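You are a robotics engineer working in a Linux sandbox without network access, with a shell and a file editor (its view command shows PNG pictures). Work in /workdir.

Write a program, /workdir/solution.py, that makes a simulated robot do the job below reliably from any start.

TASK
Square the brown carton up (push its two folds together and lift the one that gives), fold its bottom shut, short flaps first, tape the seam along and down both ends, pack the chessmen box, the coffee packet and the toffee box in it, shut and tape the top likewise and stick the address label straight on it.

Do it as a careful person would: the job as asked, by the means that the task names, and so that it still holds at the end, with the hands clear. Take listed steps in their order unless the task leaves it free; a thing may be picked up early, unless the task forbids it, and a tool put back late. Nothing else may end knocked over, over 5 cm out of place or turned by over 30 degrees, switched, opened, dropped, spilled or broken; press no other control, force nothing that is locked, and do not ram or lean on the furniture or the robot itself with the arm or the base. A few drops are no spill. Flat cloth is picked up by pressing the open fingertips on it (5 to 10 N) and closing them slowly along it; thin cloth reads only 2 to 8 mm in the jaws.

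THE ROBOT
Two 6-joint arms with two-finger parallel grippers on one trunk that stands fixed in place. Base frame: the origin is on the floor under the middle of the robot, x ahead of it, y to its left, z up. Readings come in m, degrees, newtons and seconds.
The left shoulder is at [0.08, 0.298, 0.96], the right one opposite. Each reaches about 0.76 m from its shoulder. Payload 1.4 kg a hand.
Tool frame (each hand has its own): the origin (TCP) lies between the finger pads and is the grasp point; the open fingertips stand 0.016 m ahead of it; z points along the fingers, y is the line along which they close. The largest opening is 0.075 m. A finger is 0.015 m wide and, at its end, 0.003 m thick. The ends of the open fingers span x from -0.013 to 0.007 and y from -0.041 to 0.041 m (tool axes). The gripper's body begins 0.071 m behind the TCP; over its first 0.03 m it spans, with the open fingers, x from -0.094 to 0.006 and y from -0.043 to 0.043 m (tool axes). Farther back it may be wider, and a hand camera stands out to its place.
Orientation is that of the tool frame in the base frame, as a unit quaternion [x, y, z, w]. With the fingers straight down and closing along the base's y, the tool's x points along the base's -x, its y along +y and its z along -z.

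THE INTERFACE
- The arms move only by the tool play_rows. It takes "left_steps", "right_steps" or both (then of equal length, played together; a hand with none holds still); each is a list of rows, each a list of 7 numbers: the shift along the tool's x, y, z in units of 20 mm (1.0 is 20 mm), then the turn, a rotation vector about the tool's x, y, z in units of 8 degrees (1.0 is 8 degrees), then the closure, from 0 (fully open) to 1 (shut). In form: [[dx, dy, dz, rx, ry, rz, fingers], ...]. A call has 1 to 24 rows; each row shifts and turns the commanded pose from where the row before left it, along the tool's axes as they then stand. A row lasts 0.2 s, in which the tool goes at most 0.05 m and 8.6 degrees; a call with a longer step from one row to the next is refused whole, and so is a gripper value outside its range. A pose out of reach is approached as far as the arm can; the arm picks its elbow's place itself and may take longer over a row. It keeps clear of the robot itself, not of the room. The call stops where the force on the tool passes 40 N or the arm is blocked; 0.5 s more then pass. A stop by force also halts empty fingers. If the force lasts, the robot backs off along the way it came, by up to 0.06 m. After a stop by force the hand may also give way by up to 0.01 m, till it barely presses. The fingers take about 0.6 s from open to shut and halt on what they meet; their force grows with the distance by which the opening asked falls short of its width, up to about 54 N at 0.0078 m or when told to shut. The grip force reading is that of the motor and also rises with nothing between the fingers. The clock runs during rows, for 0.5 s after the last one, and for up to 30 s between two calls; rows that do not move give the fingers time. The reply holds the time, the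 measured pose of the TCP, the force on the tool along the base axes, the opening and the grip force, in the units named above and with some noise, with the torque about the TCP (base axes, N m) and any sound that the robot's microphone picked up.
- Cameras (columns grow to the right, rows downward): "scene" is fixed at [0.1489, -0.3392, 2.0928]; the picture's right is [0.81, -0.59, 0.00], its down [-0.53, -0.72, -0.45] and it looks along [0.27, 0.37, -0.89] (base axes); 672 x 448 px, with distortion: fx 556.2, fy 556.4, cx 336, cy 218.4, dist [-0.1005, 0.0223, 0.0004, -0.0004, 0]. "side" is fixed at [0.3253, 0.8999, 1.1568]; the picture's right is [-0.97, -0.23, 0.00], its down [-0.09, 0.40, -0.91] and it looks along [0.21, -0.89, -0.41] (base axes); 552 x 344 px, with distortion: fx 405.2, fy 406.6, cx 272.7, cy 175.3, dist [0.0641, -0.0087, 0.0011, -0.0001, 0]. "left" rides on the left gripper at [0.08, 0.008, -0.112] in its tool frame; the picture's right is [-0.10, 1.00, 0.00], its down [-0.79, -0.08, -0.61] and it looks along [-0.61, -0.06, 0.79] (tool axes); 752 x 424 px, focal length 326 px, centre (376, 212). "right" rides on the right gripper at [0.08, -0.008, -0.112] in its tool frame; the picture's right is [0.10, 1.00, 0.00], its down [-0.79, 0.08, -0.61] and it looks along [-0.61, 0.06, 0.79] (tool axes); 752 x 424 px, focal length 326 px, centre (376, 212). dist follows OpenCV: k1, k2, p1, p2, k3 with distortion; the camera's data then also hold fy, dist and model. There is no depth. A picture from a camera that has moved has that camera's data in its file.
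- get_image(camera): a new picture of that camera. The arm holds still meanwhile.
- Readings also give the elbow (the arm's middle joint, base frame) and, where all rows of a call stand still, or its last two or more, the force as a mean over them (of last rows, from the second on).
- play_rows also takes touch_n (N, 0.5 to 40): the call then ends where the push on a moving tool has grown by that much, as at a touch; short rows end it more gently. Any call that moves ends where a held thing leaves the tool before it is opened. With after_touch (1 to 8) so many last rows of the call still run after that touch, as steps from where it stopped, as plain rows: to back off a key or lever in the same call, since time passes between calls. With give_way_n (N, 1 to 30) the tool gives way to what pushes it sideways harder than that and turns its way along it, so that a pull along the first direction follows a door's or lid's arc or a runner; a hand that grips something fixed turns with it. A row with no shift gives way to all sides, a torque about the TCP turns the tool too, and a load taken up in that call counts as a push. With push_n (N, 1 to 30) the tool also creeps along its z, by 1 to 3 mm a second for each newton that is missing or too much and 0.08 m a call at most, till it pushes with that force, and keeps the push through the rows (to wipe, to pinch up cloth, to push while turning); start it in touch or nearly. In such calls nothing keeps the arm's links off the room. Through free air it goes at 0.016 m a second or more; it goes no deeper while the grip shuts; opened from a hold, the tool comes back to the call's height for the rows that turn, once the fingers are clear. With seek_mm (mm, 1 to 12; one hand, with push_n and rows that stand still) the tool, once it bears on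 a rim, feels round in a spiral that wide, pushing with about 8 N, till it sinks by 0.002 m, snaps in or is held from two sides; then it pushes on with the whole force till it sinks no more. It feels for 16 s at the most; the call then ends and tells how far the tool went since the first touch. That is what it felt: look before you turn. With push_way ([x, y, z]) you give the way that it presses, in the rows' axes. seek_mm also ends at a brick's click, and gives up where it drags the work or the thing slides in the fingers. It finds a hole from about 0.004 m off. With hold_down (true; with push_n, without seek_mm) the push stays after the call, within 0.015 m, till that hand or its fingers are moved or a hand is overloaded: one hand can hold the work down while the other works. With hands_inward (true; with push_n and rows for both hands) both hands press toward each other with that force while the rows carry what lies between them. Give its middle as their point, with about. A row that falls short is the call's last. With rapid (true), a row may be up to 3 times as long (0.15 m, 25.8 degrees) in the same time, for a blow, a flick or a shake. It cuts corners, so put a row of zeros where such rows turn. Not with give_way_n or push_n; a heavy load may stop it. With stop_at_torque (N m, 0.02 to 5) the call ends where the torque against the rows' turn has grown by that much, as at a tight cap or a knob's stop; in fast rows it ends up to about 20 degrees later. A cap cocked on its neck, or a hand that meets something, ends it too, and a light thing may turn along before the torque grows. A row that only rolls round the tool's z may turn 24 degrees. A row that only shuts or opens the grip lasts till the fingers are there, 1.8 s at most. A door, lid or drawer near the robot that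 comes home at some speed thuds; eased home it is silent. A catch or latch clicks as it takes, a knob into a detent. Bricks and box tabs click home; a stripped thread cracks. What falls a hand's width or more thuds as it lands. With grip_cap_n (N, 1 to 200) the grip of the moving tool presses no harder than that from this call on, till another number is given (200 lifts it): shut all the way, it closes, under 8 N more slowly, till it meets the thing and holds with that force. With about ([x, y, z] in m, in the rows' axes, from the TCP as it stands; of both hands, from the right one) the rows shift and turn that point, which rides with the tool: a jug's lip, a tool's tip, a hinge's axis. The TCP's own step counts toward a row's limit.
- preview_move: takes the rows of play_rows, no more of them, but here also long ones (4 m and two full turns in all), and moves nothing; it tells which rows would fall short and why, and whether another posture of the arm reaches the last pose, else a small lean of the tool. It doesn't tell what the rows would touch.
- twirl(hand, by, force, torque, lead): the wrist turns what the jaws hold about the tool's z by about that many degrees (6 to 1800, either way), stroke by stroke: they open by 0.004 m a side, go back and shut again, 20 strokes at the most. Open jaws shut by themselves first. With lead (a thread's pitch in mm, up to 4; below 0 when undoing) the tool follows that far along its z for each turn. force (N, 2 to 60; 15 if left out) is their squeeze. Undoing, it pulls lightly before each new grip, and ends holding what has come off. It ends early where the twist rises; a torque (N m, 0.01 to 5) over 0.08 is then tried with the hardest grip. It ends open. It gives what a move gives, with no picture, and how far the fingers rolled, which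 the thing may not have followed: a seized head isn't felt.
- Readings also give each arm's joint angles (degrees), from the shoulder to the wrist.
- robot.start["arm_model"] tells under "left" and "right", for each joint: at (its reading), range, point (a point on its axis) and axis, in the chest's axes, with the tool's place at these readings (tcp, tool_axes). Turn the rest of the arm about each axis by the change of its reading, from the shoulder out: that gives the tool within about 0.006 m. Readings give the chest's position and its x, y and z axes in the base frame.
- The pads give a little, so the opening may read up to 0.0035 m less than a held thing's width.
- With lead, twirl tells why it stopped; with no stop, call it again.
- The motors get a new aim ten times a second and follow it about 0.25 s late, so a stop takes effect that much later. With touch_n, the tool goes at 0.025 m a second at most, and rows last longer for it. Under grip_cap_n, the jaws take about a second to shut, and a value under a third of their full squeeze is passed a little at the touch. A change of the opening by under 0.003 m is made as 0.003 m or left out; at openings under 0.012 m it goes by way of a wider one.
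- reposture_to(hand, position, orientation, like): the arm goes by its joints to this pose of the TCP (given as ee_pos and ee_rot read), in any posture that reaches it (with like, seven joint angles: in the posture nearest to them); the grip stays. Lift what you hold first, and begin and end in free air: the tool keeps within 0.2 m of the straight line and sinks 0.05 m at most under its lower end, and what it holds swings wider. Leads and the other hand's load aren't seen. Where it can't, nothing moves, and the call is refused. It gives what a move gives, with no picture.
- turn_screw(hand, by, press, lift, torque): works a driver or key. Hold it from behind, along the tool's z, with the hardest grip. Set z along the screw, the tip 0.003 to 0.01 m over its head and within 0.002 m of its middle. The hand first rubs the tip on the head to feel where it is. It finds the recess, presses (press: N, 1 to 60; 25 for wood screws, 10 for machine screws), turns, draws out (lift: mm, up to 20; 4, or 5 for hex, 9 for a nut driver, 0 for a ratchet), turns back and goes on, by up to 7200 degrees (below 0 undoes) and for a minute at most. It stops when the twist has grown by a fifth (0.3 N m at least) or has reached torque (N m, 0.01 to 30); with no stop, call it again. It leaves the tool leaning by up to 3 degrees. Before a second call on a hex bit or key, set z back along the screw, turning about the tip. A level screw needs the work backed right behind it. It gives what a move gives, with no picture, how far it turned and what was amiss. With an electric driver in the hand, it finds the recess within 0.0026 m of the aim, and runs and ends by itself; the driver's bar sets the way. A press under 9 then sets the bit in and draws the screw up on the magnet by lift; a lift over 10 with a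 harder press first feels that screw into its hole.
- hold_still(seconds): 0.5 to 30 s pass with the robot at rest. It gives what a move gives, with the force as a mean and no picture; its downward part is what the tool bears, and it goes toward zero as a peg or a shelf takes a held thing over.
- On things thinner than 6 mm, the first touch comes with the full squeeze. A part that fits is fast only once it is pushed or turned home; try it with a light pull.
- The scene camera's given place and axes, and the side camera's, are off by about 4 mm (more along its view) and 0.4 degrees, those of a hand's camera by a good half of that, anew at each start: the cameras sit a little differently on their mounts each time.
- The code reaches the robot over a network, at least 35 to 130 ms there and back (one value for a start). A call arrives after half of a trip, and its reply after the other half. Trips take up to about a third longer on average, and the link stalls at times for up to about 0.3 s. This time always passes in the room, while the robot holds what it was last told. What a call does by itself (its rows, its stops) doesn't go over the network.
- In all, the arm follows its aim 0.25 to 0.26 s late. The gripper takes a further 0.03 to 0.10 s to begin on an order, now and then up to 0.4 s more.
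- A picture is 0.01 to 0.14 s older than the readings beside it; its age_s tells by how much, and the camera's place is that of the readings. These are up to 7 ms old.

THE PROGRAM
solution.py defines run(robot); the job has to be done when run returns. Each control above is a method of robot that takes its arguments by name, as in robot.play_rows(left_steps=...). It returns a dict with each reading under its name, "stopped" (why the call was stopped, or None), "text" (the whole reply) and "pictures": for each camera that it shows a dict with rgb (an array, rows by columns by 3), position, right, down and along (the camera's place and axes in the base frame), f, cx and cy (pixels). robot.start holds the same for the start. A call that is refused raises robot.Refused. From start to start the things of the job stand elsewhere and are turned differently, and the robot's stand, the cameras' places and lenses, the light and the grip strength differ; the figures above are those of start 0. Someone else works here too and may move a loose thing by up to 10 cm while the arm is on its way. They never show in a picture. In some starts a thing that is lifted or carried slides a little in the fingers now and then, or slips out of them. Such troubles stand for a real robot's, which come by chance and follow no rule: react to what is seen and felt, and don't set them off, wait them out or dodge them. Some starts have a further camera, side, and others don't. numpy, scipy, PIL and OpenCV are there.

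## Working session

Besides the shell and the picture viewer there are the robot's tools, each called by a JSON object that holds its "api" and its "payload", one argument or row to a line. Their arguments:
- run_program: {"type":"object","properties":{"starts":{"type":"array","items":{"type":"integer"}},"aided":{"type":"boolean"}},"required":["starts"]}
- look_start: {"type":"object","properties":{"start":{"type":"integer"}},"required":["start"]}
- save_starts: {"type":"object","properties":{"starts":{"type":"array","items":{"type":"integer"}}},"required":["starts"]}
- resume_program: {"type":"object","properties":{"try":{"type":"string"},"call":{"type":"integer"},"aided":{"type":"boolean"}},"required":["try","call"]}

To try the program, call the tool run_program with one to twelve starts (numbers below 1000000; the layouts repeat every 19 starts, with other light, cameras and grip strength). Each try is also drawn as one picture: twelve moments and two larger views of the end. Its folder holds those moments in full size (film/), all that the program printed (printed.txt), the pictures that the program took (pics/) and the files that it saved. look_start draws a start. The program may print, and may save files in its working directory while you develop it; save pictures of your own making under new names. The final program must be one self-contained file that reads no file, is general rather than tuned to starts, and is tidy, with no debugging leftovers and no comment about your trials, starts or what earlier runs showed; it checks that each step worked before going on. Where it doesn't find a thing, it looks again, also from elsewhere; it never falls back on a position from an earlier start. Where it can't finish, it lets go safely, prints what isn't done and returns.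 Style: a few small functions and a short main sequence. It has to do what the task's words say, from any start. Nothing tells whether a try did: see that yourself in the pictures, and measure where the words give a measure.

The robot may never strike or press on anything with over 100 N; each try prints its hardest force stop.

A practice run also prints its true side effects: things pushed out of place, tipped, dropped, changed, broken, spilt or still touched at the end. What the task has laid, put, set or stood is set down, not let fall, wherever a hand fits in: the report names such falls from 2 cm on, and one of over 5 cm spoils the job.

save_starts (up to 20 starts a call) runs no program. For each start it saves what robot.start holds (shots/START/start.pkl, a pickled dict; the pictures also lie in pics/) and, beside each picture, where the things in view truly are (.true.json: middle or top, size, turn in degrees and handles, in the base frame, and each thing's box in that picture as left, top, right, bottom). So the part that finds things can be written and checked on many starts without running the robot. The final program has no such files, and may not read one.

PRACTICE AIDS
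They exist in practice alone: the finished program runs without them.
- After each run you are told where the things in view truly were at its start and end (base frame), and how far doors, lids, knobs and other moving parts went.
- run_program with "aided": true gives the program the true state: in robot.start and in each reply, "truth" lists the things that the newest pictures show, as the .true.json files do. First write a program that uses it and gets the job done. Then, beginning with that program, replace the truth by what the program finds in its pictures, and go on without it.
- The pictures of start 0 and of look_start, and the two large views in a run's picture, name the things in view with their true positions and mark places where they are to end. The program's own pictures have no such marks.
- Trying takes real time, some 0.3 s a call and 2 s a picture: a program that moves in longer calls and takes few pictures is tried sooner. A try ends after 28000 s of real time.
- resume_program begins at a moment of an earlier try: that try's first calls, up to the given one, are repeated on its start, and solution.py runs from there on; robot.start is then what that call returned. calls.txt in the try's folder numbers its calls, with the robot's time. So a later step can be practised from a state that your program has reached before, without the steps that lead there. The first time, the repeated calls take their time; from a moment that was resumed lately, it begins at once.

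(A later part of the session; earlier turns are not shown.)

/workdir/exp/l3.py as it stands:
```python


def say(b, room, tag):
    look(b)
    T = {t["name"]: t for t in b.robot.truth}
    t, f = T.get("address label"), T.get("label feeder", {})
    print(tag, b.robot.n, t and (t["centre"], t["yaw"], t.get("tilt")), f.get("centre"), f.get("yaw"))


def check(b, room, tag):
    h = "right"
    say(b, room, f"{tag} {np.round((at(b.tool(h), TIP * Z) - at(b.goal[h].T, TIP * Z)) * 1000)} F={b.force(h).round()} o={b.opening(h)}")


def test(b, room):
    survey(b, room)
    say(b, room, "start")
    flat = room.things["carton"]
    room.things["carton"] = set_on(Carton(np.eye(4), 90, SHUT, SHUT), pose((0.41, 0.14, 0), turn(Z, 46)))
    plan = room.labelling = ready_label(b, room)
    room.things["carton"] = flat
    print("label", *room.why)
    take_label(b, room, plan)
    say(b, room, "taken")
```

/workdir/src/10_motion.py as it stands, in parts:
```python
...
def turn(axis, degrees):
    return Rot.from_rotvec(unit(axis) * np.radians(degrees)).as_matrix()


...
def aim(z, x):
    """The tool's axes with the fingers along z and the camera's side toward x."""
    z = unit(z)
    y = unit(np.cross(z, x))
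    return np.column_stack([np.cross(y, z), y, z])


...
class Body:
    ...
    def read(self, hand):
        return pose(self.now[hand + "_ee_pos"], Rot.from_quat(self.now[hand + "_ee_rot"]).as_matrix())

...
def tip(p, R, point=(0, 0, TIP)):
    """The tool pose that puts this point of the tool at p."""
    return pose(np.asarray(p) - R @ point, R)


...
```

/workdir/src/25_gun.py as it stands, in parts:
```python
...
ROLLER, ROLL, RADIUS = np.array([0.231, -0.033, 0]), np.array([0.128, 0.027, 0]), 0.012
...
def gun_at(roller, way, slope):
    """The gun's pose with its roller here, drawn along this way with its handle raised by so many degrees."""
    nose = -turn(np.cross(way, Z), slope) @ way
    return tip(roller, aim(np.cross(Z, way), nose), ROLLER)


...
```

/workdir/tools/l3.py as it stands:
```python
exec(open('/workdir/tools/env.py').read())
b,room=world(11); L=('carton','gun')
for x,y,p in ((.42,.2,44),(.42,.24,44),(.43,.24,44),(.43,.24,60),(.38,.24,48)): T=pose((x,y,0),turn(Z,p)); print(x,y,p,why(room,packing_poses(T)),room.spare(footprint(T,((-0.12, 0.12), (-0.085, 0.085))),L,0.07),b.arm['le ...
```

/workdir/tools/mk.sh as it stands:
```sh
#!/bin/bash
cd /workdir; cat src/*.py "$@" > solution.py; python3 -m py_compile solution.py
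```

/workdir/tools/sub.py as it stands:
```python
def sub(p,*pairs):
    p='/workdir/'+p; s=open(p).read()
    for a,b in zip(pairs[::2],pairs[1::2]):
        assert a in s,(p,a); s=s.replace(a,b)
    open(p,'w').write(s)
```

```bash
cd /workdir && cat src/60_label.py src/80_main.py src/90_debug.py
```

```text
STRIP = 0.0285
STUCK, HINGE = pose((0, -0.025, TOP)), np.array([-STRIP, -0.038, 0])


def pinch(azimuth):
    """The right hand's pose in the label's frame, with the jaws on a corner of its free end."""
    return tip(HINGE - 0.011 * X, turn(Z, azimuth) @ aim(X, Y), (-0.018, 0, 0))


def peeling(bend):
    """Poses of the label's bent-up end as it rises about the other end, and last above that."""
    arc = [tip(HINGE + 3 * STRIP * (X - turn(Y, slope) @ X), turn(Y, bend), HINGE) for slope in np.linspace(14, bend + 12, 4)]
    return arc + [up(arc[-1], 0.035)]


def taking(bend):
    """Likewise, but first as the fingers come under that end and bend it up."""
    bent = tip(HINGE, turn(Y, bend), HINGE)
    return [up(bent, 0.0006 * (24 - bend)), bent, *peeling(bend)[1:]]


def easiest(room, grip, T, way, least):
    """This way of the label's end over the pose T, with the bend that suits the hand best; or None."""
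    bends, gap = ((30, 22, 38), 0.044) if way is taking else ((40, 32, 48, 25), 0.005)
    options = [({"right": [back(T @ way(bend)[0] @ grip, 0.035), *(T @ way(bend) @ grip)]}, 0.1 * k, way(bend)) for k, bend in enumerate(bends)]
    return room.choose(options, ("label", "feeder"), gap, least=least)


def wiper(place, azimuth, x, y=0.0, z=0.0):
    """The left hand's pose with a fingertip on the label."""
    return place @ tip((x, y, z), leaning(azimuth, 50), (0.007, 0, TIP))


def label_plan(room, least):
    """How the right hand takes and lays the label and from where the left one wipes it; or None."""
    place = room.things["carton"].pose @ STUCK
    wipes = [({"left": [wiper(place, a, *p) for p in ((0.04, 0.08, 0.03), (0.05,), (-0.05,))]}, abs(a + 92) / 400, a) for a in range(-130, -39, 10)]
    wiping = room.choose(wipes, ("label", "fingers"), 0.03, least=least)
    for grip in map(pinch, (50, 55, 45, 60, 65, 70) if wiping else ()):
        if (lay := easiest(room, grip, place, peeling, least)) and (take := easiest(room, grip, room.things["label"].pose, taking, least)):
            room.why = (round(np.degrees(np.arctan2(grip[1, 2], grip[0, 2]))), *(round(apart(w[1], np.eye(4))[1]) for w in (take, lay)), wiping)  # dbg
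            return SimpleNamespace(grip=grip, take=take, lay=lay[::-1], wiping=wiping)
    return None


def turn_feeder(b, room, distance):
    """Push the feeder's right corner away from the trunk, which turns the label toward the right hand."""
    def way(R):
        spots = (-0.043, -0.054, 0.03), (-0.043, -0.054, -0.019), (distance - 0.038, -0.054 - 0.2 * distance, -0.019)
        return [room.things["label"].pose @ tip(p, R) for p in spots]

    axes = [turn(Y, lean) @ turn(X, tilt) @ turn(Z, roll) @ DOWN for lean, tilt, roll in product((5, 10, 15, 20), (10, 20, 30), (-85, -70, -55, -40, 90, 110))]
    R, = require(room.choose([({"right": way(R)}, -R[0, 2], [R]) for R in axes], ("label", "feeder"), 0), "the feeder is out of reach")
    print("push feeder", round(distance, 3), room.ease, Rot.from_matrix(R @ DOWN.T).as_euler("YXZ", degrees=True).round())  # dbg
    b.grip("right", 1, 4, grip_cap_n=200)
    room.travel("right", way(R)[0], keep=0.015, rest=1)
    ahead = confirm(b, room, "label").pose[:3, 0]
    above, before, beyond = way(R)
    b.move(right=[above, before, Step(beyond, 12 * ahead - 3 * Z)], speed=0.04)
    check(b, room, "pushed")
    b.move(right=[before, up(above, 0.03)], speed=0.06)
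    rest(b, room, "right")
    find(b, room, "label")


def ready_label(b, room):
    """Turn the feeder a little or slide the carton, if need be, so that the hands have room for the label."""
    middle = pose(FEEDER.mean(0))
    home = room.homes.setdefault("feeder", room.things["label"].pose @ middle)
    for _ in range(8):
        leeway = 1 - max(np.divide(apart(home, room.things["label"].pose @ middle), (0.043, 26)))
        if leeway < 0.1 or label_plan(room, 0.3) or easiest(room, pinch(50), room.things["label"].pose, taking, 0.5):
            break
        turn_feeder(b, room, min(0.02, 0.04 * leeway))
    for _ in range(4):
        if label_plan(room, 0.15):
            break
        carton = room.things["carton"]
        places = sorted((up(T, carton.pose[2, 3]) for T in grid(range(36, 47, 2), range(7, 26, 3), range(20, 51, 10))), key=partial(effort, carton.pose))
        goals = (c for least in (0.8, 0.5, 0.2) for c in map(carton.moved, places) if room.spare(c, ("carton",), 0.05) > 0.015 and label_plan(room.besides(carton=c), least))
        slide(b, room, require(next(goals, None), "there is no room to stick the label on").pose, 10)
    return require(label_plan(room, 0.15), "the carton doesn't slide")


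def take_label(b, room, plan):
    b.closure["right"] = 0.41
    room.travel("right", back(room.things["label"].pose @ plan.take[0] @ plan.grip, 0.035), keep=0.015, rest=2)
    way = list(confirm(b, room, "label").pose @ plan.take @ plan.grip)
    b.move(right=[back(way[0], 0.03), *way[:2]], speed=0.03, rest=1)
    check(b, room, "under")
    b.grip("right", 1, 4, grip_cap_n=200)
    check(b, room, "pinched")
    room.held["right"] = ("label", plan.grip)
    b.move(right=way[2:], speed=0.05)


def hanging(T, droop):
    """The label as strips that hang from its near end; T is its pose if it were flat."""
    T, strips = T @ pose(-2 * STRIP * X), []
    for share in (0, 1, 0.45, 0.1):
        T = T @ spun(Y, share * droop)
        strips.append(at(T, block((0, STRIP), (-0.038, 0.038), (0, 0.0003))))
        T = T @ pose(STRIP * X)
    return np.array(strips)


def seen_pinch(b, room, views):
    """The grip in which the pictures show the label."""
    grip = room.held["right"][1]
    x, met = fit(views, [v.score("white") for v in views], lambda x: [v.local(hanging(b.tool("right") @ nudge(x) @ inv(grip), 9 + x[6])) for v in views],
                 np.array([0.004, 0.002, 0.004, 0.5, 8, 0.5, 6]), (0.03, 0.02, 0.012, 0.006, 0.003, 0.003))
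    print("   hangs", round(met, 2), (x * [1e3, 1e3, 1e3, 1, 1, 1, 1]).round(1))  # dbg
    if met <= 0.45 and locate(room, "label", look(b), [room.things["label"]]):
        let_go(b, room, "right", 0.03)
    require(met > 0.45, "the label isn't in the fingers")
    return grip @ inv(nudge(x[:6] * [1, 1, 1, 0, 1, 0]))


def lay_label(b, room, plan):
    """Look at the label in the hand and lay it on the carton, far end first."""
    hover = room.things["carton"].pose @ STUCK @ plan.lay[0]
    room.travel("right", hover @ plan.grip, keep=0.04)
    b.closure["left"] = 0
    sights = [(viewpoint(at(hover, -0.02 * Z), -azimuth, slant, 0.34, roll), slant / 100 - azimuth / 100)
              for azimuth, slant, roll in product(range(30, 111, 20), (30, 40, 48, 56), range(-60, 61, 30))]
    room.travel("left", require(room.choose([({"left": [T, back(T, -0.015)]}, cost, [T]) for T, cost in sights], (), 0.075), "the label can't be looked at")[0], rest=2)
    print("   sight", room.ease)  # dbg
    views = look(b)
    grip, place = seen_pinch(b, room, [v for v in views if v.camera != "right"]), confirm(b, room, "carton", views).pose @ STUCK
    b.closure["left"] = 0.6
    room.travel("left", wiper(place, plan.wiping, 0.04, 0.1, 0.03))
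    b.move(right=list(place @ plan.lay @ grip), speed=0.04)
    check(b, room, "laid")


def wipe_label(b, room, plan):
    """Hold the label down with the left fingertips while the right hand lets go, and wipe it flat."""
    finger = partial(wiper, room.things["carton"].pose @ STUCK, plan.wiping)
    b.move(left=[finger(0.04, 0.022, 0.03), finger(0.04, 0.022), Step(finger(0.04, 0.022), -8 * Z)], speed=0.06, rest=2)
    let_go(b, room, "right", 0.014)
    del room.things["label"]
    b.move(right=back(b.goal["right"].T, 0.04), speed=0.02)
    check(b, room, "out")
    rest(b, room, "right")
    dabs = [step for x in (0.014, -0.014, -0.043, 0.048) for step in (finger(x, z=0.015), finger(x), Step(finger(x), -8 * Z), finger(x, z=0.012))]
    b.move(left=[finger(0.04, 0.022, 0.012), *dabs[:-1], Step(finger(-0.05), -7 * Z), finger(-0.05), finger(-0.05, z=0.03)], speed=0.04)
    rest(b, room, "left")
    check(b, room, "wiped")


def address(b, room):
    """Stick the label on, and see that it is straight."""
    if "label" in room.things:
        if not room.held:
            room.labelling = ready_label(b, room)
            print("label", *room.why)  # dbg
            take_label(b, room, room.labelling)
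        lay_label(b, room, room.labelling)
        wipe_label(b, room, room.labelling)
    place, views = MODELS["label"].moved(find(b, room, "carton").pose @ STUCK), look(b)
    met, label = refine(views, [v.score("white") for v in views], place, place.spread())
    report(room, "label", label, met, 0)  # dbg
    print("   label off", np.round(apart(label.pose, place.pose), 3))  # dbg
    require(met > 0.5 and apart(label.pose, place.pose)[1] < 8, "the label isn't straight on the carton")


def free_hand(b, room, hand):
    """Put back what is carried, let go of the carton and draw the hand back. Only the label stays in hand."""
    if hand in room.held and hand in b.clamped and b.opening(hand) > 0.01:
        put(b, room, hand, room.things[room.held[hand][0]].pose)
    elif hand in b.clamped or b.closure[hand] == 1 and b.opening(hand) > 0.001:
        let_go(b, room, hand, b.opening(hand) + 0.03)
        b.move(**{hand: back(b.goal[hand].T, 0.04)}, speed=0.08)
    if hand not in room.held:
        rest(b, room, hand)


def free_hands(b, room):
    """Stop pressing and free both hands; one that is stopped backs off and lets the other go first."""
    with suppress(Trouble):
        b.move(**{hand: b.goal[hand].T for hand in HANDS})
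    for hand in HANDS * 3:
        try:
            free_hand(b, room, hand)
        except Trouble as trouble:
            print("Trouble:", trouble)
            T = b.goal[hand].T
            with suppress(Trouble):
                b.move(**{hand: pose((0, 0.03 * b.arm[hand].side, 0.015)) @ T if "other arm" in str(trouble) else back(T, 0.035)}, speed=0.18)
    for hand in HANDS:
        free_hand(b, room, hand)


def review(b, room):
    """See where everything is now."""
    views = look(b)
    for name in [name for name in room.things if name in MODELS and not room.held]:
        guesses = postures(room) if name == "carton" else [room.things[name]]
        if not locate(room, name, views, guesses) and name in ("carton", *room.lost):
            find(b, room, name, *guesses)


def with_room(*steps):
    def step(b, room):
        for part in (make_room, *steps):
            part(b, room)
    return step


def put_gun_back(b, room):
    if effort(room.things["gun"].pose, room.homes["gun"]) > 0.08:
        move_gun(b, room, [room.homes["gun"]])
        rest(b, room, "left")


STEPS = [("find the things", survey), ("plan the work", plan_places), ("lay the carton ready", with_room(slide_flat)), ("square the carton", with_room(square)), ("stand it up", with_room(stand)),
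         ("shut and tape the bottom", with_room(fold, tape)), ("lay the carton on its side", with_room(lay)), ("stand it on its bottom", with_room(stand)),
         *((f"pack the {name}", partial(pack, name=name)) for name in GOODS),
         ("shut and tape the top", with_room(fold, tape)), ("stick the label on", address), ("put the tape gun back", put_gun_back)]


def attempt(b, room, step):
    """Do a step from free hands and a fresh look; if something goes wrong, begin it again."""
    for _ in range(6):
        try:
            if room.places:
                free_hands(b, room)
                review(b, room)
            step(b, room)
            return True
        except (Trouble, b.robot.Refused) as trouble:
            print("Trouble:", trouble)
            troubled(b, room)  # dbg
    return False


def work(b, room, first=0, last=99):
    for k, (text, step) in list(enumerate(STEPS))[first:last + 1]:
        mark(b, room, k, text)
        if not attempt(b, room, step):
            print("Not done:", "; ".join(text for text, _ in STEPS[k:]))
            return attempt(b, room, free_hands)


def run(robot):
    b = Body(robot)
    work(b, Room(b))


import pickle
import sys
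import time
import traceback

np.set_printoptions(precision=4, suppress=True, linewidth=200)


Body.force = lambda self, hand: np.array(self.now[hand + "_ft_force"])


def true_carton(T, last=None):
    """pose (z toward the true bottom), angle, folds of (true top, true bottom)."""
    sides = ("front", "right", "back", "left")
    angle = next((T[f"brown carton {s} wall"]["now"] for s in ("left", "right") if f"brown carton {s} wall" in T), 90)
    folds = [[T.get(f"brown carton {s} {e} flap", {}).get("now", last[2][k][i] if last else 0) for i, s in enumerate(sides)] for k, e in enumerate(("top", "bottom"))]
    M = Carton(np.eye(4), angle, *folds).boxes().mean(1)
    names = [n for s in sides for n in ("brown carton" if s == "front" else f"brown carton {s} wall", f"brown carton {s} top flap", f"brown carton {s} bottom flap")]
    A, B = np.array([(m, T[n]["centre"]) for m, n in zip(M, names) if n in T]).transpose(1, 0, 2)
    R = Rot.align_vectors(B - B.mean(0), A - A.mean(0))[0].as_matrix()
    return pose(B.mean(0) - R @ A.mean(0), R), angle, folds


def truly(b, name, like=None):
    T = {t["name"]: t for t in getattr(b.robot, "truth", None) or []}
    if name == "carton" and sum("carton" in n for n in T) > 3:
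        b.last = P, a, f = true_carton(T, getattr(b, "last", None))
        return Carton(P, a, *f).renamed(like.pose[:3, :3] if like else turn(Z, 50))
    t = T.get(dict(gun="red tape gun", label="address label").get(name, name))
    if t:
        thing = MODELS[name].moved(pose(t["centre"], turn(Z, t["yaw"] + 90 * (name == "label"))) @ pose((-0.093, -0.017, 0) if name == "gun" else (0, 0, 0)))
        thing.tilt = t.get("tilt")
        return thing


def report(room, name, thing, met, tries):
    b = room.body
    t = truly(b, name, thing)
    e = ""
    if t:
        e = f"err={((thing.pose - t.pose)[:3, 3] * 1000).round().astype(int)} {(heading(thing.pose) - heading(t.pose) + 90) % 180 - 90:.1f}" + (f" a{thing.angle - t.angle:.0f}" if name == "carton" else f" tilt {t.tilt}" * bool(t.tilt))
    if met < 0.45 or name == "carton" or tries == 0 or (t and (np.linalg.norm((thing.pose - t.pose)[:3, 3]) > 0.008 or abs((heading(thing.pose) - heading(t.pose) + 90) % 180 - 90) > 4)):
      print(f"  see #{getattr(b.robot, 'n', 0)} {name[:6]} met={met:.2f}/{tries}", thing if name == "carton" else f"{thing.pose[:3, 3].round(3)} yaw={heading(thing.pose):.0f}", e)


def check(b, room, tag):
    if hasattr(b, "dry"):
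        return b.dry(tag)
    for c in globals().get("CAMS", ()):
        b.picture(c)
    lag = lambda h: np.round((at(b.tool(h), TIP * Z) - at(b.goal[h].T, TIP * Z)) * 1000).astype(int)
    print(f" {tag} #{b.robot.n}", tag not in ("gripped", "put") and truly(b, "carton", room.things.get("carton")) or "", *[f"| {h[0]} {lag(h)} {apart(b.tool(h), b.goal[h].T)[1]:.0f}d F={b.force(h).round().astype(int)} o={b.opening(h) * 1000:.1f}" for h in HANDS if apart(b.goal[h].T, REST[h])[0] > 0.02 and (h in room.held or not room.held)], b.now.get("heard", "")[:30])


_check = check


def check(b, room, tag):
    _check(b, room, tag)
    if tag in ("pushed", "stowed") and room.packed and not hasattr(b, "dry") and truly(b, "carton"):
        c = truly(b, "carton", room.things["carton"])
        print("    inside", *[f"{t['name'][:4]} {(at(inv(c.pose), t['centre']) * 1000).round().astype(int)} y{(t['yaw'] - heading(c.pose) + 90) % 180 - 90:.0f} t{t.get('tilt')}" for t in b.robot.truth if t["name"] in GOODS and t["name"] not in room.things])


def troubled(b, room):
    print("   at", "/".join(f"{f.name}" for f in traceback.extract_tb(sys.exc_info()[2])[1:]), f"#{b.robot.n}", [round(b.opening(h) * 1000, 1) for h in HANDS], b.heard[-30:])
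    b.troubles = getattr(b, "troubles", 0) + 1
    if b.troubles > globals().get("TROUBLES", 12):
        raise RuntimeError("enough")


def true_roller(b, c):
    C = truly(b, "carton", c)
    for t in b.robot.truth or []:
        if "gun" in t["name"] and C:
            h = t["handles"][0]
            m, h = at(inv(up(C.pose, TOP)), [t["centre"], h["centre"] if isinstance(h, dict) else h])
            z = complex(*(m - h)[::2]) / complex(0.093, -0.017)
            p = complex(*m[::2]) + z / abs(z) * complex(0.231 - 0.093, 0.05)
            return f"true {p.real * 1000:.0f} {(h[1] + (m - h)[1] * 2.48) * 1000:.0f} {p.imag * 1000:.0f} s{np.degrees(np.angle(-z)):.0f} c{(at(inv(c.pose), C.pose[:3, 3]) * 1000).round().astype(int)}"
    return ""


def rolled(b, c, grip):
    if not hasattr(b, "dry"):
        P = at(inv(c.pose) @ b.tool("left") @ inv(grip), ROLLER) - TOP * Z
        print(f"  roller #{b.robot.n}", (P * 1000).round().astype(int), (b.force("left") @ c.pose[:3, :3]).round().astype(int), true_roller(b, c), f"o={b.opening('left') * 1000:.1f}", b.now.get("heard", "")[:40])
        for k in globals().get("CAMS", ()):
            b.picture(k)


class Logged:
    """Counts and records the calls."""

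    def __init__(self, robot, first=0):
        self.robot, self.start, self.Refused, self.n, self.log, self.truth = robot, robot.start, robot.Refused, first, [], None
        self.states = {}

    def __getattr__(self, name):
        def call(**k):
            self.states[self.n] = pickle.dumps(snapshot(*self.owner, None))
            r = getattr(self.robot, name)(**k)
            self.n += 1
            self.truth = (self.truth or []) * (name == "get_image") + (r.get("truth") or [])
            self.log.append(dict(n=self.n, name=name, args={a: v for a, v in k.items() if "steps" not in a}, **{a: v for a, v in r.items() if a not in ("pictures", "text")}))
            return r
        return call


def plain(v):
    if isinstance(v, (Thing, Carton, Step, Arm)):
        return ("object", type(v).__name__, plain(vars(v)))
    return {k: plain(x) for k, x in v.items()} if isinstance(v, dict) else type(v)(map(plain, v)) if isinstance(v, (list, tuple)) else v


def revive(v):
    if isinstance(v, tuple) and len(v) == 3 and isinstance(v[0], str) and v[0] == "object":
        o = object.__new__(globals()[v[1]])
        vars(o).update(revive(v[2]))
        return o
    return {k: revive(x) for k, x in v.items()} if isinstance(v, dict) else type(v)(map(revive, v)) if isinstance(v, (list, tuple)) else v


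def snapshot(b, room, k):
    s = plain(dict(k=k, n=b.robot.n, body={a: v for a, v in vars(b).items() if a not in ("robot", "now")}, room={a: v for a, v in vars(room).items() if a != "body"}))
    try:
        pickle.dumps(s)
        return s
    except Exception as e:
        print("no snapshot", e)


def mark(b, room, k, text):
    print(f"== {k} {text} #{getattr(b.robot, 'n', 0)} t={b.now['time']:.0f} cpu={time.process_time():.0f}")
    if not hasattr(b, "dry"):
        pickle.dump(snapshot(b, room, k), open(f"state{k}.pkl", "wb"))


final_run = run


def run(robot):
    state, last = None, 99
    if "STATES" in globals():
        now = robot.start if "time" in robot.start else robot.hold_still(seconds=0.5)
        _, raw, last = min(STATES, key=lambda s: abs(s[0] - now["time"]))
        state = revive(pickle.loads(raw))
        state["n"] += now is not robot.start
    robot = Logged(robot, state["n"] if state else 0)
    if state:
        b = object.__new__(Body)
        vars(b).update({"clamped": {}, "astray": set(), **state["body"]}, robot=robot, now=now)
    else:
        b = Body(robot)
    room = Room(b)
    vars(room).update(state["room"] if state else {})
    robot.owner = b, room
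    try:
        if "test" in globals():
            test(b, room)
        else:
            work(b, room, state["k"] if state else 0, last)
    except Exception:
        print("".join(l[:150] + "\n" for l in traceback.format_exc().split("\n") if "~~" not in l and "^^" not in l))
    pickle.dump(robot.log, open("log.pkl", "wb"))
    pickle.dump({**robot.states, robot.n: pickle.dumps(snapshot(b, room, None))}, open("states.pkl", "wb"))
    print(" " * 3000)
```

```bash
cd /workdir && cat src/10_motion.py src/15_room.py
```

```text
import re
from contextlib import suppress
from functools import lru_cache, partial
from itertools import combinations, islice, product
from types import SimpleNamespace

import cv2
import numpy as np
from scipy.ndimage import maximum_filter1d
from scipy.spatial.distance import cdist
from scipy.spatial.transform import Rotation as Rot

HANDS = ("left", "right")
X, Y, Z = np.eye(3)


class Trouble(Exception):
    """A step didn't work."""


def require(condition, otherwise):
    if not condition:
        raise Trouble(otherwise)
    return condition


def unit(v):
    v = np.asarray(v, float)
    return v / np.linalg.norm(v)


def pose(p=(0, 0, 0), R=np.eye(3)):
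    T = np.eye(4)
    T[:3, :3], T[:3, 3] = R, p
    return T


def turn(axis, degrees):
    return Rot.from_rotvec(unit(axis) * np.radians(degrees)).as_matrix()


def nudge(x):
    """A pose from a shift and a rotation vector in degrees."""
    return pose(x[:3], Rot.from_rotvec(np.radians(x[3:6])).as_matrix())


def aim(z, x):
    """The tool's axes with the fingers along z and the camera's side toward x."""
    z = unit(z)
    y = unit(np.cross(z, x))
    return np.column_stack([np.cross(y, z), y, z])


def at(T, p):
    return np.asarray(p, float) @ T[:3, :3].T + T[:3, 3]


inv = np.linalg.inv
DOWN = aim(-Z, -X)


def apart(A, B):
    """The distance and the angle (degrees) between two poses."""
    return np.linalg.norm(A[:3, 3] - B[:3, 3]), np.degrees(Rot.from_matrix(A[:3, :3].T @ B[:3, :3]).magnitude())


def blend(A, B, s):
    w = Rot.from_matrix(A[:3, :3].T @ B[:3, :3]).as_rotvec()
    return pose(A[:3, 3] + s * (B[:3, 3] - A[:3, 3]), A[:3, :3] @ Rot.from_rotvec(s * w).as_matrix())


class Arm:
    """Closed-form kinematics of one arm. Joint angles are in degrees; the true ones differ from the readings, and the arm sits a little off its place."""

    STIFFNESS = np.radians([230, 230, 230, 12, 12, 12])
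    WEIGHTS, SAG = np.array([0, 12.8, 8.8, 4.4, 0, 8.8]), np.array([0, 0.047, 0.055, 0.25, 0.25, 0])

    def __init__(self, model, chest):
        base, shoulder, _, elbow, wrist, bend, roll = np.array(model["point"]) + chest
        q, tool = np.radians(model["at"]), pose(model["tcp"] + np.array(chest), np.array(model["tool_axes"]).T)
        self.range = np.delete(model["range"], 2, axis=0)
        self.base, self.side = np.r_[base[:2], shoulder[2]], np.sign(model["axis"][0][2])
        self.inset, self.upper, self.fore = (np.linalg.norm(d) for d in (shoulder - self.base, elbow - shoulder, wrist - elbow))
        self.crook = q[1] + q[3] - np.arccos((wrist - elbow)[2] / self.fore)
        link = unit(np.cross(model["axis"][4], model["axis"][5]))
        link *= (bend - wrist) @ link
        self.link, self.centre = np.linalg.norm(link), at(inv(tool), wrist + link)
        self.adjust(np.zeros(6), np.zeros(6))

    def adjust(self, offset, seat):
        self.offset, self.seat = offset, pose(self.base) @ nudge(seat) @ spun(Y, -0.7) @ pose(-self.base)
        self.unseat = inv(self.seat)

    def chain(self, q):
        """The tool's pose, and a point on each joint's axis with that axis."""
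        a = np.radians(q)
        out = np.array([np.cos(a[0]), self.side * np.sin(a[0]), 0])
        across = np.array([-out[1], out[0], 0])
        upper, fore, link, bend = (np.sin(t) * out + np.cos(t) * Z for t in (a[1], a[1] + a[2] - self.crook, a[1:4].sum(), a[1:4].sum() + np.pi / 2))
        base, shoulder, elbow, wrist, centre = self.base + np.cumsum([0 * Z, self.inset * out, self.upper * upper, self.fore * fore, self.link * link], axis=0)
        z = np.sin(a[4]) * link + self.side * np.cos(a[4]) * across
        y = np.sin(a[4]) * across - self.side * np.cos(a[4]) * link
        c, s = np.cos(a[5]), self.side * np.sin(a[5])
        R = np.column_stack([c * bend + s * y, c * y - s * bend, z])
        axes = np.array([self.side * Z, across, across, across, self.side * bend, self.side * z])
        return self.seat @ pose(centre - R @ self.centre, R), at(self.seat, [base, shoulder, elbow, wrist, centre, centre]), axes @ self.seat[:3, :3].T

    def solve(self, T):
        """Joint angles for a tool pose, and how many degrees they keep from their limits (below 0: out of reach)."""
        T = self.unseat @ T
        reach = at(T, self.centre) - self.base
        yaw = np.arctan2(reach[1], reach[0])
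        out, across = np.array([[np.cos(yaw), np.sin(yaw), 0], [-np.sin(yaw), np.cos(yaw), 0]])
        z = T[:3, 2]
        pitch = np.pi - np.arctan2(z @ out, -z[2])
        bend = np.cos(pitch) * out - np.sin(pitch) * Z
        r, h = reach @ out - self.inset - self.link * np.sin(pitch), reach[2] - self.link * np.cos(pitch)
        cosine = (r * r + h * h - self.upper ** 2 - self.fore ** 2) / (2 * self.upper * self.fore)
        elbow = np.arccos(np.clip(cosine, -1, 1))
        shoulder = np.arctan2(r, h) - np.arctan2(self.fore * np.sin(elbow), self.upper + self.fore * np.cos(elbow))
        roll = self.side * np.arctan2(-T[:3, 1] @ bend, T[:3, 0] @ bend)
        q = np.degrees([self.side * yaw, shoulder, elbow + self.crook, pitch - shoulder - elbow - self.crook, np.arccos(np.clip(self.side * z @ across, -1, 1)), roll])
        read = q - self.offset
        return q, min((read - self.range[:, 0]).min(), (self.range[:, 1] - read).min(), (0.985 - cosine) * 150)

    def droop(self, q):
        """How far each joint gives, unread, under the weight of the links beyond it."""
        T, points, axes = self.chain(q)
        levers = np.vstack([(points[:-1] + points[1:]) / 2, at(T, (-0.035, 0, -0.11))]) - points[:, None]
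        torque = np.triu(levers[..., 0] * axes[:, 1:2] - levers[..., 1] * axes[:, :1]) @ self.WEIGHTS
        return self.SAG * torque + 0.1 * np.tanh(torque / 0.15)

    def sense(self, T):
        """The true joint angles at which the robot reads this pose."""
        q = self.solve(self.seat @ T)[0] + self.offset
        return q + self.droop(q)

    def jacobian(self, q):
        T, points, axes = self.chain(q)
        return np.vstack([np.cross(axes, T[:3, 3] - points).T, axes.T])

    def order(self, T, wrench):
        """The pose to command so that the soft arm is truly at T while it exerts this force and torque."""
        q, margin = self.solve(T)
        limits = self.range.T + [[1, 1, 18, 1, 1, 1], [-1] * 6]
        require(margin > 0 or np.less(apart(self.chain(np.clip(q, *limits + self.offset))[0], T), (0.016, 6)).all(), "a pose is out of reach")
        q = q - self.offset - self.droop(q) + wrench @ self.jacobian(q) / self.STIFFNESS
        return self.unseat @ self.chain(np.clip(q, *limits))[0]


class Step:
    """A pose of the tool with the force that a point of the tool exerts there."""

    def __init__(self, T, force=(0, 0, 0), point=(0, 0, 0.016)):
        self.T, self.wrench = T, np.r_[force, np.cross(T[:3, :3] @ point, force)]

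    def toward(self, other, s):
        step = Step(blend(self.T, other.T, s))
        step.wrench = self.wrench + s * (other.wrench - self.wrench)
        return step


def camera_pose(picture):
    return pose(picture["position"], Rot.from_matrix(np.column_stack([picture[k] for k in ("right", "down", "along")])).as_matrix())


def short_steps(lines):
    """The hands' poses after the first ones, with others between them where a step is too long for a row."""
    for last, line in zip(lines, lines[1:]):
        n = 1 + int(max(max(np.array(apart(last[h], line[h])) / (0.048, 8.4)) for h in line))
        yield from ({h: blend(last[h], line[h], (k + 1) / n) for h in line} for k in range(n))


def row(A, B, closure):
    D = inv(A) @ B
    return np.r_[D[:3, 3] / 0.02, Rot.from_matrix(D[:3, :3]).as_rotvec(degrees=True) / 8, closure].tolist()


class Body:
    """Moves both hands through true poses and keeps the latest readings."""

    def __init__(self, robot):
        self.robot, self.now, self.heard, self.clamped, self.astray = robot, robot.start, "", {}, set()
        self.arm = {h: Arm(self.now["arm_model"][h], self.now["chest position"]) for h in HANDS}
        self.told = {h: self.read(h) for h in HANDS}
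        self.goal = {h: Step(self.tool(h)) for h in HANDS}
        self.closure = {h: 0.0 for h in HANDS}
        self.load = {h: (0, np.zeros(3)) for h in HANDS}
        self.lens = {h: inv(self.told[h]) @ camera_pose(self.now["pictures"][h]) for h in HANDS}
        self.mount = {camera: np.zeros(6) for camera in self.now["pictures"]}

    def read(self, hand):
        return pose(self.now[hand + "_ee_pos"], Rot.from_quat(self.now[hand + "_ee_rot"]).as_matrix())

    def joints(self, hand):
        return self.arm[hand].sense(self.read(hand))

    def tool(self, hand):
        return self.arm[hand].chain(self.joints(hand))[0]

    def lag(self, hand):
        return (self.tool(hand) - self.goal[hand].T)[:3, 3]

    def opening(self, hand):
        return self.now[hand + "_opening"]

    def picture(self, camera):
        return self.robot.get_image(camera=camera)["pictures"][camera]

    def order(self, hand, step):
        weight, centre = self.load[hand]
        return self.arm[hand].order(step.T, step.wrench + Step(step.T, weight * Z, centre).wrench)

    def play(self, tracks, **options):
        """Play the steps, one a row where they are short enough. Losing touch with what isn't clamped doesn't end them."""
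        lines = [{h: self.order(h, step) for h, step in zip(tracks, steps)} for steps in zip(*tracks.values())]
        while lines:
            lines = list(short_steps([self.told, *lines]))
            rows = {h + "_steps": [row(a[h], b[h], self.closure[h]) for a, b in zip([self.told, *lines], lines[:24])] for h in tracks}
            self.now = self.robot.play_rows(**rows, **options)
            self.heard += str(self.now.get("heard", ""))
            why = self.now["stopped"] or next((f"{k}: {v}" for k, v in self.now.items() if "out of reach" in k), None)
            self.told.update(lines[:24][-1])
            if why:
                self.told, self.astray = {h: self.read(h) for h in HANDS}, set(HANDS)
                if "left the tool" not in why or any(self.opening(h) < width / 2 for h, width in self.clamped.items()):
                    self.goal = {h: Step(self.tool(h)) for h in HANDS}
                    raise Trouble(why)
                print("   went on after:", why[:70])  # dbg
            lines = lines[int(re.search(r"row (\d+)|$", why)[1] or 1) if why else 24:]
        self.goal.update({h: track[-1] for h, track in tracks.items()})

    def move(self, speed=0.15, spin=35, rest=0, **ways):
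        """Each named hand goes straight through its poses or steps; the hands keep time with each other."""
        ways = {h: [self.goal[h]] + [s if isinstance(s, Step) else Step(s) for s in (w if isinstance(w, list) else [w])] for h, w in ways.items()}
        tracks = {h: [] for h in ways}
        for i in range(1, max(map(len, ways.values()))):
            legs = {h: (w[min(i - 1, len(w) - 1)], w[min(i, len(w) - 1)]) for h, w in ways.items()}
            seconds = max(max(np.array(apart(a.T, b.T)) / (speed, spin)) + np.linalg.norm(a.wrench[:3] - b.wrench[:3]) / 20 for a, b in legs.values())
            n = max(1, int(np.ceil(seconds / 0.2 - 1e-6)))
            for h, (a, b) in legs.items():
                tracks[h] += [a.toward(b, (k + 1) / n) for k in range(n)]
        self.play({h: t + t[-1:] * rest for h, t in tracks.items()})

    def pair(self, steps, **pace):
        """Both hands go through steps that are given side by side."""
        self.move(**dict(zip(HANDS, map(list, zip(*steps)))), **pace)

    def swing(self, hand, way, speed=0.2, spin=38, rest=0):
        """Go through these joint angles on straight lines of the joints."""
        arm, track = self.arm[hand], []
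        for q0, q1 in zip(way, way[1:]):
            poses = [arm.chain(q)[0] for q in np.linspace(q0, q1, 11)]
            n = int(np.ceil(50 * max(max(d / speed, a / spin) for d, a in map(apart, poses, poses[1:])))) or 1
            track += [Step(arm.chain(q)[0]) for q in np.linspace(q0, q1, n + 1)[1:]]
        if hand in self.astray:
            self.play({hand: track[:2]})
            self.realign(hand)
            track = track[2:] or track[-1:]
        self.play({hand: track + track[-1:] * rest})

    def realign(self, hand):
        """A stop leaves the commanded pose uncertain; in free air it can be set anew."""
        T = self.told[hand]
        self.astray.discard(hand)
        self.now = self.robot.reposture_to(hand=hand, position=T[:3, 3].tolist(), orientation=Rot.from_matrix(T[:3, :3]).as_quat().tolist(), like=list(self.now[hand + "_joint angles"]))

    def wait(self, seconds):
        self.now = self.robot.hold_still(seconds=seconds)

    def grip(self, hand, closure, rows=1, **options):
        self.closure[hand] = closure
        self.clamped.pop(hand, None)
        self.play({hand: [self.goal[hand]] * rows}, **options)


TIP = 0.016


def tip(p, R, point=(0, 0, TIP)):
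    """The tool pose that puts this point of the tool at p."""
    return pose(np.asarray(p) - R @ point, R)


def up(T, height):
    return pose(height * Z) @ T


def back(T, distance):
    return T @ pose(-distance * Z)


def heading(T):
    return np.degrees(np.arctan2(T[1, 0], T[0, 0]))


def spun(axis, degrees):
    return pose(R=turn(axis, degrees))


def leaning(azimuth, lean, tilt=0):
    """Tool axes with the fingers pointing down and toward an azimuth, the camera behind and below them."""
    return turn(Z, azimuth) @ turn(Y, -lean) @ turn(X, tilt) @ DOWN


def hand_balls():
    """Balls (x, y, z, radius, finger's side) that fill the gripper, in its tool frame."""
    balls = [(x, y, -0.084, 0.015, 0) for x in np.linspace(-0.082, -0.006, 5) for y in np.linspace(-0.031, 0.031, 4)]
    balls += [(-0.044, 0, z, 0.03, 0) for z in (-0.115, -0.14, -0.166)]
    balls += [(x, 0, -0.126, 0.007, 0) for x in (0, 0.02, 0.04, 0.06)] + [(0.09, 0, -0.126, 0.021, 0)]
    for depth in (0.002, 0.012, 0.024, 0.036, 0.048, 0.06, 0.074):
        r, back = 0.0015 + 0.12 * depth, -0.001 - 0.7 * depth - 5.5 * depth ** 2
        balls += [(x, side * r, TIP - depth, r, side) for side in (-1, 1) for x in np.linspace(0.007 - r, back, 2 + int(depth / 0.015))]
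    return np.array(balls)


HAND = hand_balls()


CUBE = np.array([[i, j, k] for i in (0, 1) for j in (0, 1) for k in (0, 1)])
EDGES = np.array([(a, a | bit) for a in range(8) for bit in (1, 2, 4) if not a & bit])


def block(x, y, z):
    """The corners of a box with these spans."""
    return np.where(CUBE, [x[1], y[1], z[1]], [x[0], y[0], z[0]]).astype(float)


TRUNK = np.array([block((-0.12, 0.16), (-0.47, 0.47), (0.79, 0.877)), block((-0.08, 0), (-0.04, 0.04), (0.87, 2))]
                 + [block((0.02, 0.12), (y - 0.045, y + 0.045), (0.87, 1)) for y in (-0.3, 0.3)])


def balls(arm, q, gap):
    """Centres and radii of balls that fill the hand, wrist and forearm."""
    T, points, axes = arm.chain(q)
    elbow, wrist, centre = points[2:5]
    behind, beam = -arm.side * axes[4], 0.88 * (elbow - wrist) + 0.22 * np.cross(axes[1], elbow - wrist)
    links = [centre + 0.07 * behind, (centre + wrist) / 2 + 0.055 * behind, *np.linspace(wrist, wrist + beam, 7), elbow]
    return np.vstack([at(T, HAND[:, :3] + np.outer(HAND[:, 4], gap / 2 * Y)), links]), np.r_[HAND[:, 3], [0.037] * len(links)]


def upper_arm(arm, q):
    return np.linspace(*arm.chain(q)[1][1:3], 7)


def hulls(arm, q, gap):
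    """Convex shapes that hold the fingers, the hand and the links."""
    centres, radii = balls(arm, q, gap)
    T, points, _ = arm.chain(q)
    cubes = np.r_[centres, points[1:2]][:, None] + np.r_[radii + 0.005, 0.045][:, None, None] * (2 * CUBE - 1) @ T[:3, :3].T
    hand, links = cubes[:len(HAND)], cubes[len(HAND):]
    return [part.reshape(-1, 3) for part in (hand[HAND[:, 4] < 0], hand[HAND[:, 4] > 0], hand[:23], hand[23:28], np.r_[hand[22:23], links[:3]], links[2:-1], links[-2:])]


def distances(points, boxes):
    """How far each point lies outside each box."""
    sides = boxes[:, [4, 2, 1]] - boxes[:, :1]
    size = np.linalg.norm(sides, axis=2)
    axes = sides / size[..., None]
    d = np.abs((points @ axes.reshape(-1, 3).T).reshape(len(points), -1, 3) - np.einsum("bij,bj->bi", axes, boxes.mean(1))) - size / 2
    return np.linalg.norm(np.maximum(d, 0), axis=2) + np.minimum(d.max(2), 0)


LATTICE = np.prod(1 - np.abs(np.array(list(product(np.linspace(0, 1, 5), repeat=3)))[:, None] - CUBE), axis=2)


def between(thing, boxes):
    """The distance between a thing and some boxes."""
    return min(distances((LATTICE @ a).reshape(-1, 3), b).min() for a, b in ((thing.solid(), boxes), (boxes, thing.solid())))


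class Thing:
    """Boxes in a frame of their own; the first so many of them show in its colour."""

    def __init__(self, T, parts, colour=None, coloured=None):
        self.pose, self.parts, self.colour, self.coloured = T, np.reshape(parts, (-1, 8, 3)), colour, coloured
        self.size = np.ptp(self.parts[0], axis=0)

    def boxes(self):
        return at(self.pose, self.parts)

    solid = boxes

    def moved(self, T):
        return Thing(T, self.parts, self.colour, self.coloured)

    def varied(self, x):
        return self.moved(self.pose @ nudge(x))

    def spread(self):
        """How far the thing may be from its known pose when it slides and turns on the table."""
        across = np.abs(self.pose[2, :3]).round()
        return np.r_[0.00001 + 0.015 * (1 - across), 0.001 + 8 * across]


class Room:
    """What stands around the robot, the places planned for the work, and ways that keep clear."""

    def __init__(self, body):
        self.body, self.packed, self.lost, self.sealed, self.labelling, self.fold_height = body, [], set(), False, None, 0.0013
        self.things, self.places, self.held, self.homes, self.seen = {}, {}, {}, {}, {}

    def besides(self, **things):
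        """This room with some things added or replaced, for planning."""
        room = Room(self.body)
        room.things = {**self.things, **things}
        return room

    def spare(self, thing, skip=(), overhang=0.0):
        """The room that a thing would have on the table."""
        points = thing.solid().reshape(-1, 3)
        low, high = self.things["table"].parts[0, [0, 7], :2]
        others = np.concatenate([t.solid() for name, t in self.things.items() if name not in (*skip, "table")])
        return min(between(thing, others), np.minimum(points[:, :2] - low, high - points[:, :2]).min() + overhang)

    def shape(self, hand, q, gap=None):
        arm = self.body.arm[hand]
        centres, radii = balls(arm, q, self.body.opening(hand) if gap is None else gap)
        if hand in self.held:
            name, grip = self.held[hand]
            centres = np.vstack([centres, *at(arm.chain(q)[0] @ inv(grip), LATTICE[::4] @ self.things[name].parts)])
        return centres, np.pad(radii, (0, len(centres) - len(radii)))

    def gauge(self, hand, skip=(), gap=None):
        """A function that tells the room left around this arm at given joint angles."""
        skip = (*skip, *(name for name, _ in self.held.values()))
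        boxes = np.concatenate([thing.boxes() for name, thing in self.things.items() if name not in skip])
        other = HANDS[hand == "left"]
        posture = self.body.arm[other].solve(REST[other])[0] if "resting" in skip else self.body.joints(other)
        theirs, sizes = map(np.concatenate, zip(self.shape(other, posture), (upper_arm(self.body.arm[other], posture), [0.07] * 7)))

        def clearance(q):
            centres, radii = self.shape(hand, q, gap)
            if "fingers" in skip:
                radii[:len(HAND)][HAND[:, 2] > -0.04] = -1
            upper = upper_arm(self.body.arm[hand], q)
            own = min((distances(centres, TRUNK).min(1) - radii).min(), (cdist(centres[:28], upper).min(1) - radii[:28]).min() - 0.042)
            if own < 0.04:
                read, fat = balls(self.body.arm[hand], q - self.body.arm[hand].offset, gap or 0)
                own = min(own, (distances(at(self.body.arm[hand].unseat, read), TRUNK).min(1) - fat).min() - 0.009)
            near = min((distances(centres, boxes).min(1) - radii).min(), 4 * own)
            return near if other in skip else min(near, (cdist(centres, theirs) - radii[:, None] - sizes).min() - 0.025 * ("resting" in skip))
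        return clearance

    def choose(self, options, skip, gap, fits=None, least=0.15):
        """Of options (poses by hand, handicap, result), the result of the one that the arms take most easily, or None.

        An option's ease runs from 0 to 1; fits(result) may lower it."""
        gauge = lru_cache(partial(self.gauge, skip=skip if "resting" in skip else (*skip, *HANDS), gap=gap))
        best, chosen = -np.inf, None
        for ways, handicap, result in sorted(options, key=lambda option: option[1]):
            ease, needed, postures = 1, max(least, best + handicap), []
            for hand, T in ((h, T) for h, poses in ways.items() for T in poses if ease > needed):
                q, margin = self.body.arm[hand].solve(T)
                ease = min(ease, margin / 15, (80 - abs(q[4] - 90)) / 15)
                postures.append((hand, q))
            for hand, q in postures:
                ease = min(ease, gauge(hand)(q) / 0.015) if ease > needed else ease
            ease = min(ease, fits(result)) if fits and ease > needed else ease
            if ease > needed:
                best, chosen = ease - handicap, result
                self.ease = (round(float(ease), 2), round(float(handicap), 2))  # dbg
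        return chosen

    def travel(self, hand, T, keep=0.025, skip=(), **pace):
        """Take the hand to a pose through free air."""
        arm = self.body.arm[hand]
        clearance = self.gauge(hand, skip, max(self.body.opening(hand), 0.075 * (1 - self.body.closure[hand])))
        for margin in (keep, keep / 2, keep / 5):
            way = find_way(arm, clearance, self.body.goal[hand].T, T, margin)
            if way:
                return self.body.swing(hand, way, **pace)
            print("   travel", hand, "lacks", margin)  # dbg
        raise Trouble(f"there is no free way for the {hand} hand")


LEVERS = np.radians([0.4, 0.4, 0.35, 0.25, 0.2, 0.12])


def find_way(arm, clearance, start, goal, keep):
    """Joint angles between which straight moves keep clear, found by growing a tree from either end."""
    rng = np.random.default_rng(0)
    ends = np.array([arm.solve(start)[0], arm.solve(goal)[0]])
    tight = np.array([clearance(q) for q in ends]) - 0.003

    def free(a, b):
        qs = rng.permutation(np.linspace(a, b, 2 + int(np.abs(a - b) @ LEVERS / 0.015)))
        return all(clearance(q) >= min(keep, *(tight + 0.12 * np.abs(ends - q) @ LEVERS)) for q in qs)

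    if free(*ends):
        return list(ends)
    trees = [[[q]] for q in ends]
    for n in range(600):
        tree, other = trees[n % 2], trees[1 - n % 2]
        branch = tree[-1] if n < 8 else tree[rng.integers(len(tree))]
        spread = rng.normal(0, rng.uniform(0.2, 1), 6) * (n >= 8)
        q, margin = arm.solve(pose(0.04 * Z + 0.08 * spread[:3]) @ arm.chain(branch[-1])[0] @ nudge(spread * [0, 0, 0, 20, 20, 20]))
        if margin > 3 and free(branch[-1], q):
            tree.append(branch + [q])
            nearest = min(other, key=lambda b: np.abs(b[-1] - q) @ LEVERS)
            for mate in (nearest, other[-1]):
                if free(q, mate[-1]):
                    way = (tree[-1] + mate[::-1])[::1 - n % 2 * 2]
                    for k in range(len(way) - 2, 0, -1):
                        if free(way[k - 1], way[k + 1]):
                            del way[k]
                    return way
    return None
```

```bash
cd /workdir && cat src/25_gun.py && grep -n "push_feeder\|gun_at" -r tools src exp/l3.py | head; tools/mk.sh exp/l3.py
```

```text
def disc(radius, z, n):
    """So many boxes, laid across each other, that together are nearly round."""
    half = radius * np.tan(np.pi / 2 / n)
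    return np.array([block((-radius, radius), (-half, half), z) @ turn(Z, 180 * k / n) for k in range(n)])


ROLLER, ROLL, RADIUS = np.array([0.231, -0.033, 0]), np.array([0.128, 0.027, 0]), 0.012
GUN = [block((-0.06, 0.064), (-0.0105, 0.0105), (-0.014, 0.014)), *(ROLL + disc(0.0515, (-0.026, 0.027), 5)), ROLLER + block((-0.06, 0.012), (-0.012, 0.026), (-0.029, 0.026))]


def gun_at(roller, way, slope):
    """The gun's pose with its roller here, drawn along this way with its handle raised by so many degrees."""
    nose = -turn(np.cross(way, Z), slope) @ way
    return tip(roller, aim(np.cross(Z, way), nose), ROLLER)


def gun_grip(lean, facing=1):
    """The tool's pose in the gun's frame, with its camera toward the nose or (facing -1) away from it."""
    return tip((0.055 if facing > 0 else 0.005 + 0.001 * lean, 0, -0.019), turn(Y, -lean) @ aim(-Z, facing * X))


def brick(size, colour):
    return Thing(pose((0, 0, TABLE + size[2] / 2)), (CUBE - 0.5) * size, colour)


GOODS = {"chessmen box": brick((0.125, 0.055, 0.042), "wood"), "coffee packet": brick((0.105, 0.056, 0.04), "red"), "toffee box": brick((0.09, 0.05, 0.034), "blue")}
LYING = aim(-X, -Y)
MODELS = {"carton": Carton(pose((0, 0, TABLE + 0.0063), LYING), 2), "gun": Thing(pose((0, 0, TABLE + 0.029)), GUN, "warm", 6),
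          "label": Thing(pose((0, 0, TABLE + 0.075)), block((-0.057, 0.057), (-0.038, 0.038), (0, 0.0003)), "white"), **GOODS}
FEEDER = block((-0.033, 0.085), (-0.06, 0.06), (-0.075, -0.001))
tools/dry.py:35:_push=push_feeder
tools/dry.py:36:def push_feeder(b,room):
src/25_gun.py:13:def gun_at(roller, way, slope):
```

```bash
cd /workdir && python3 - <<'E'
exec(open('tools/sub.py').read())
sub('src/25_gun.py','''def gun_at(roller, way, slope):
    """The gun's pose with its roller here, drawn along this way with its handle raised by so many degrees."""
    nose = -turn(np.cross(way, Z), slope) @ way
    return tip(roller, aim(np.cross(Z, way), nose), ROLLER)


''','')
E
tools/mk.sh exp/l3.py; cat tools/dry.py
```

```text
"""dry.py LAYOUTS [first last] [-v]: runs the steps on a phantom robot."""
exec(open('/workdir/tools/env.py').read())
import time,io,contextlib
VERB='-v' in sys.argv; A=[a for a in sys.argv[1:] if a[0]!='-']
def phantom(s):
    b,room=world(s); b.now=dict(b.now); Q={}
    def setp(h,T): Q[h]=b.arm[h].solve(T)[0]; b.goal[h]=Step(T)
    for h in HANDS: setp(h,REST[h])
    b.joints=lambda h:Q[h]; b.opening=lambda h:room.things[room.held[h][0]].size[1]*(room.held[h][0]!='label') if h in room.held else 0.075*(1-b.closure[h])
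    b.wait=lambda s:None; b.W={}; b.rows=0
    def note(k,v,where):
        if v<b.W.get(k,(99,))[0]: b.W[k]=(v,where)
    def play(tracks,**o):
        st=[f for f in traceback.extract_stack() if '/src/' in f.filename and not any(x in f.filename for x in('10_','15_','80_'))]; where='/'.join(f'{f.name}:{f.lineno}' for f in st[-2:])
        G={h:room.gauge(h,('carton','fingers',*HANDS,*[n for n in room.things if n in MODELS and st and st[-1].name in('pick','put','clamp','let_go')])) for h in tracks}
        for steps in zip(*tracks.values()):
            b.rows+=1
            for h,s_ in zip(tracks,steps):
                b.arm[h].order(s_.T,s_.wrench); Q[h],m=b.arm[h].solve(s_.T); note('m'+h[0],m,where); b.goal[h]=s_
            for h in tracks:
                if h not in room.held or st and st[-1].name not in('pick','put'): note('room',G[h](Q[h])*1000,h[0]+' '+where)
            (c1,r1),(c2,r2)=((room.besides() if room.labelling and "label" in room.things else room).shape(h,Q[h]) for h in HANDS); note('arms',(cdist(c1,c2)-r1[:,None]-r2).min()*1000,where)
        b.heard+='rip'+'snap'*('tape_far_end' in where and b.heard=='')
    room.seen['carton']=room.things['carton']; b.play=play; b.dry=lambda tag:None
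    return b,room
look=lambda b:[]
locate=lambda room,name,views,guesses,roam=0:room.things.__setitem__(name,guesses[0]) or room.seen.__setitem__(name,guesses[0]) or True
actual_grip=lambda v,t:TAPING
View=lambda *a:0
bare_spots=lambda *a:0
level_fingertip=lambda *a:0.003
refine=lambda views,scores,thing,spread:(1,thing)
report=lambda *a:0
seen_pinch=lambda b,room,hand,v:room.held[hand][1]
_push=push_feeder
def push_feeder(b,room):
    _push(b,room); T=room.things['label'].pose@pose((0.048,0,0),turn(Z,-13))@pose(-0.026*X)
    room.things.update(label=MODELS['label'].moved(T),feeder=Thing(T,FEEDER))
def clamp(b,hand,width,force=0): b.grip(hand,1,6); b.clamped[hand]=width
_lead=lead_roller
def lead_roller(*a,**k):
    p=_lead(*a,**k); return p-0.02*Z*(p[0]>0.135)
_put=put
def put(b,room,hand,T):
    print('  put',hand,room.held[hand][0],room.things[room.held[hand][0]].pose[:2,3].round(2),'->',T[:2,3].round(2),round(heading(T)),room.ease); _put(b,room,hand,T)
_drag=drag
def drag(b,room,name,goal,spots,force):
    print('  drag',*spots,name,room.things[name].pose[:2,3].round(2),round(heading(room.things[name].pose)),'->',goal[:2,3].round(2),round(heading(goal))); _drag(b,room,name,goal,spots,force)
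if __name__=='__main__':
  for s in map(int,A[0].split(',')):
    b,room=phantom(s); print('#### layout',s)
    for k,(text,step) in list(enumerate(STEPS))[1:int(A[1])+1 if len(A)>1 else 99]:
        b.W={}; t=time.time(); err_=None
        try: free_hands(b,room); review(b,room); step(b,room)
        except Trouble as e: err_=str(e)+' @ '+'/'.join(f'{f.name}:{f.lineno}' for f in traceback.extract_tb(sys.exc_info()[2]) if '/src/' in f.filename)
        bad={k_:(round(v),w) for k_,(v,w) in b.W.items() if VERB or v<dict(arms=22,room=5).get(k_,3)}
        if bad or err_ or VERB or time.time()-t>8: print(f' {k} {text[:14]} {time.time()-t:.0f}s',*[f'{k_}={v}({w})' for k_,(v,w) in bad.items()],'!! '+err_ if err_ else '')
        if err_: break
    print('  rows',b.rows)
```

{"api": "run_program", "payload": {
  "starts": [4,83,89,71,5,9,17,14],
  "aided": true
}}

```text
start 4: the simulator could not run this start; take another

start 83: the simulator could not run this start; take another

start 89: the simulator could not run this start; take another

start 71: the simulator could not run this start; take another

start 5: the simulator could not run this start; take another

start 9: the simulator could not run this start; take another

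start 17: the simulator could not run this start; take another

start 14: the simulator could not run this start; take another
```

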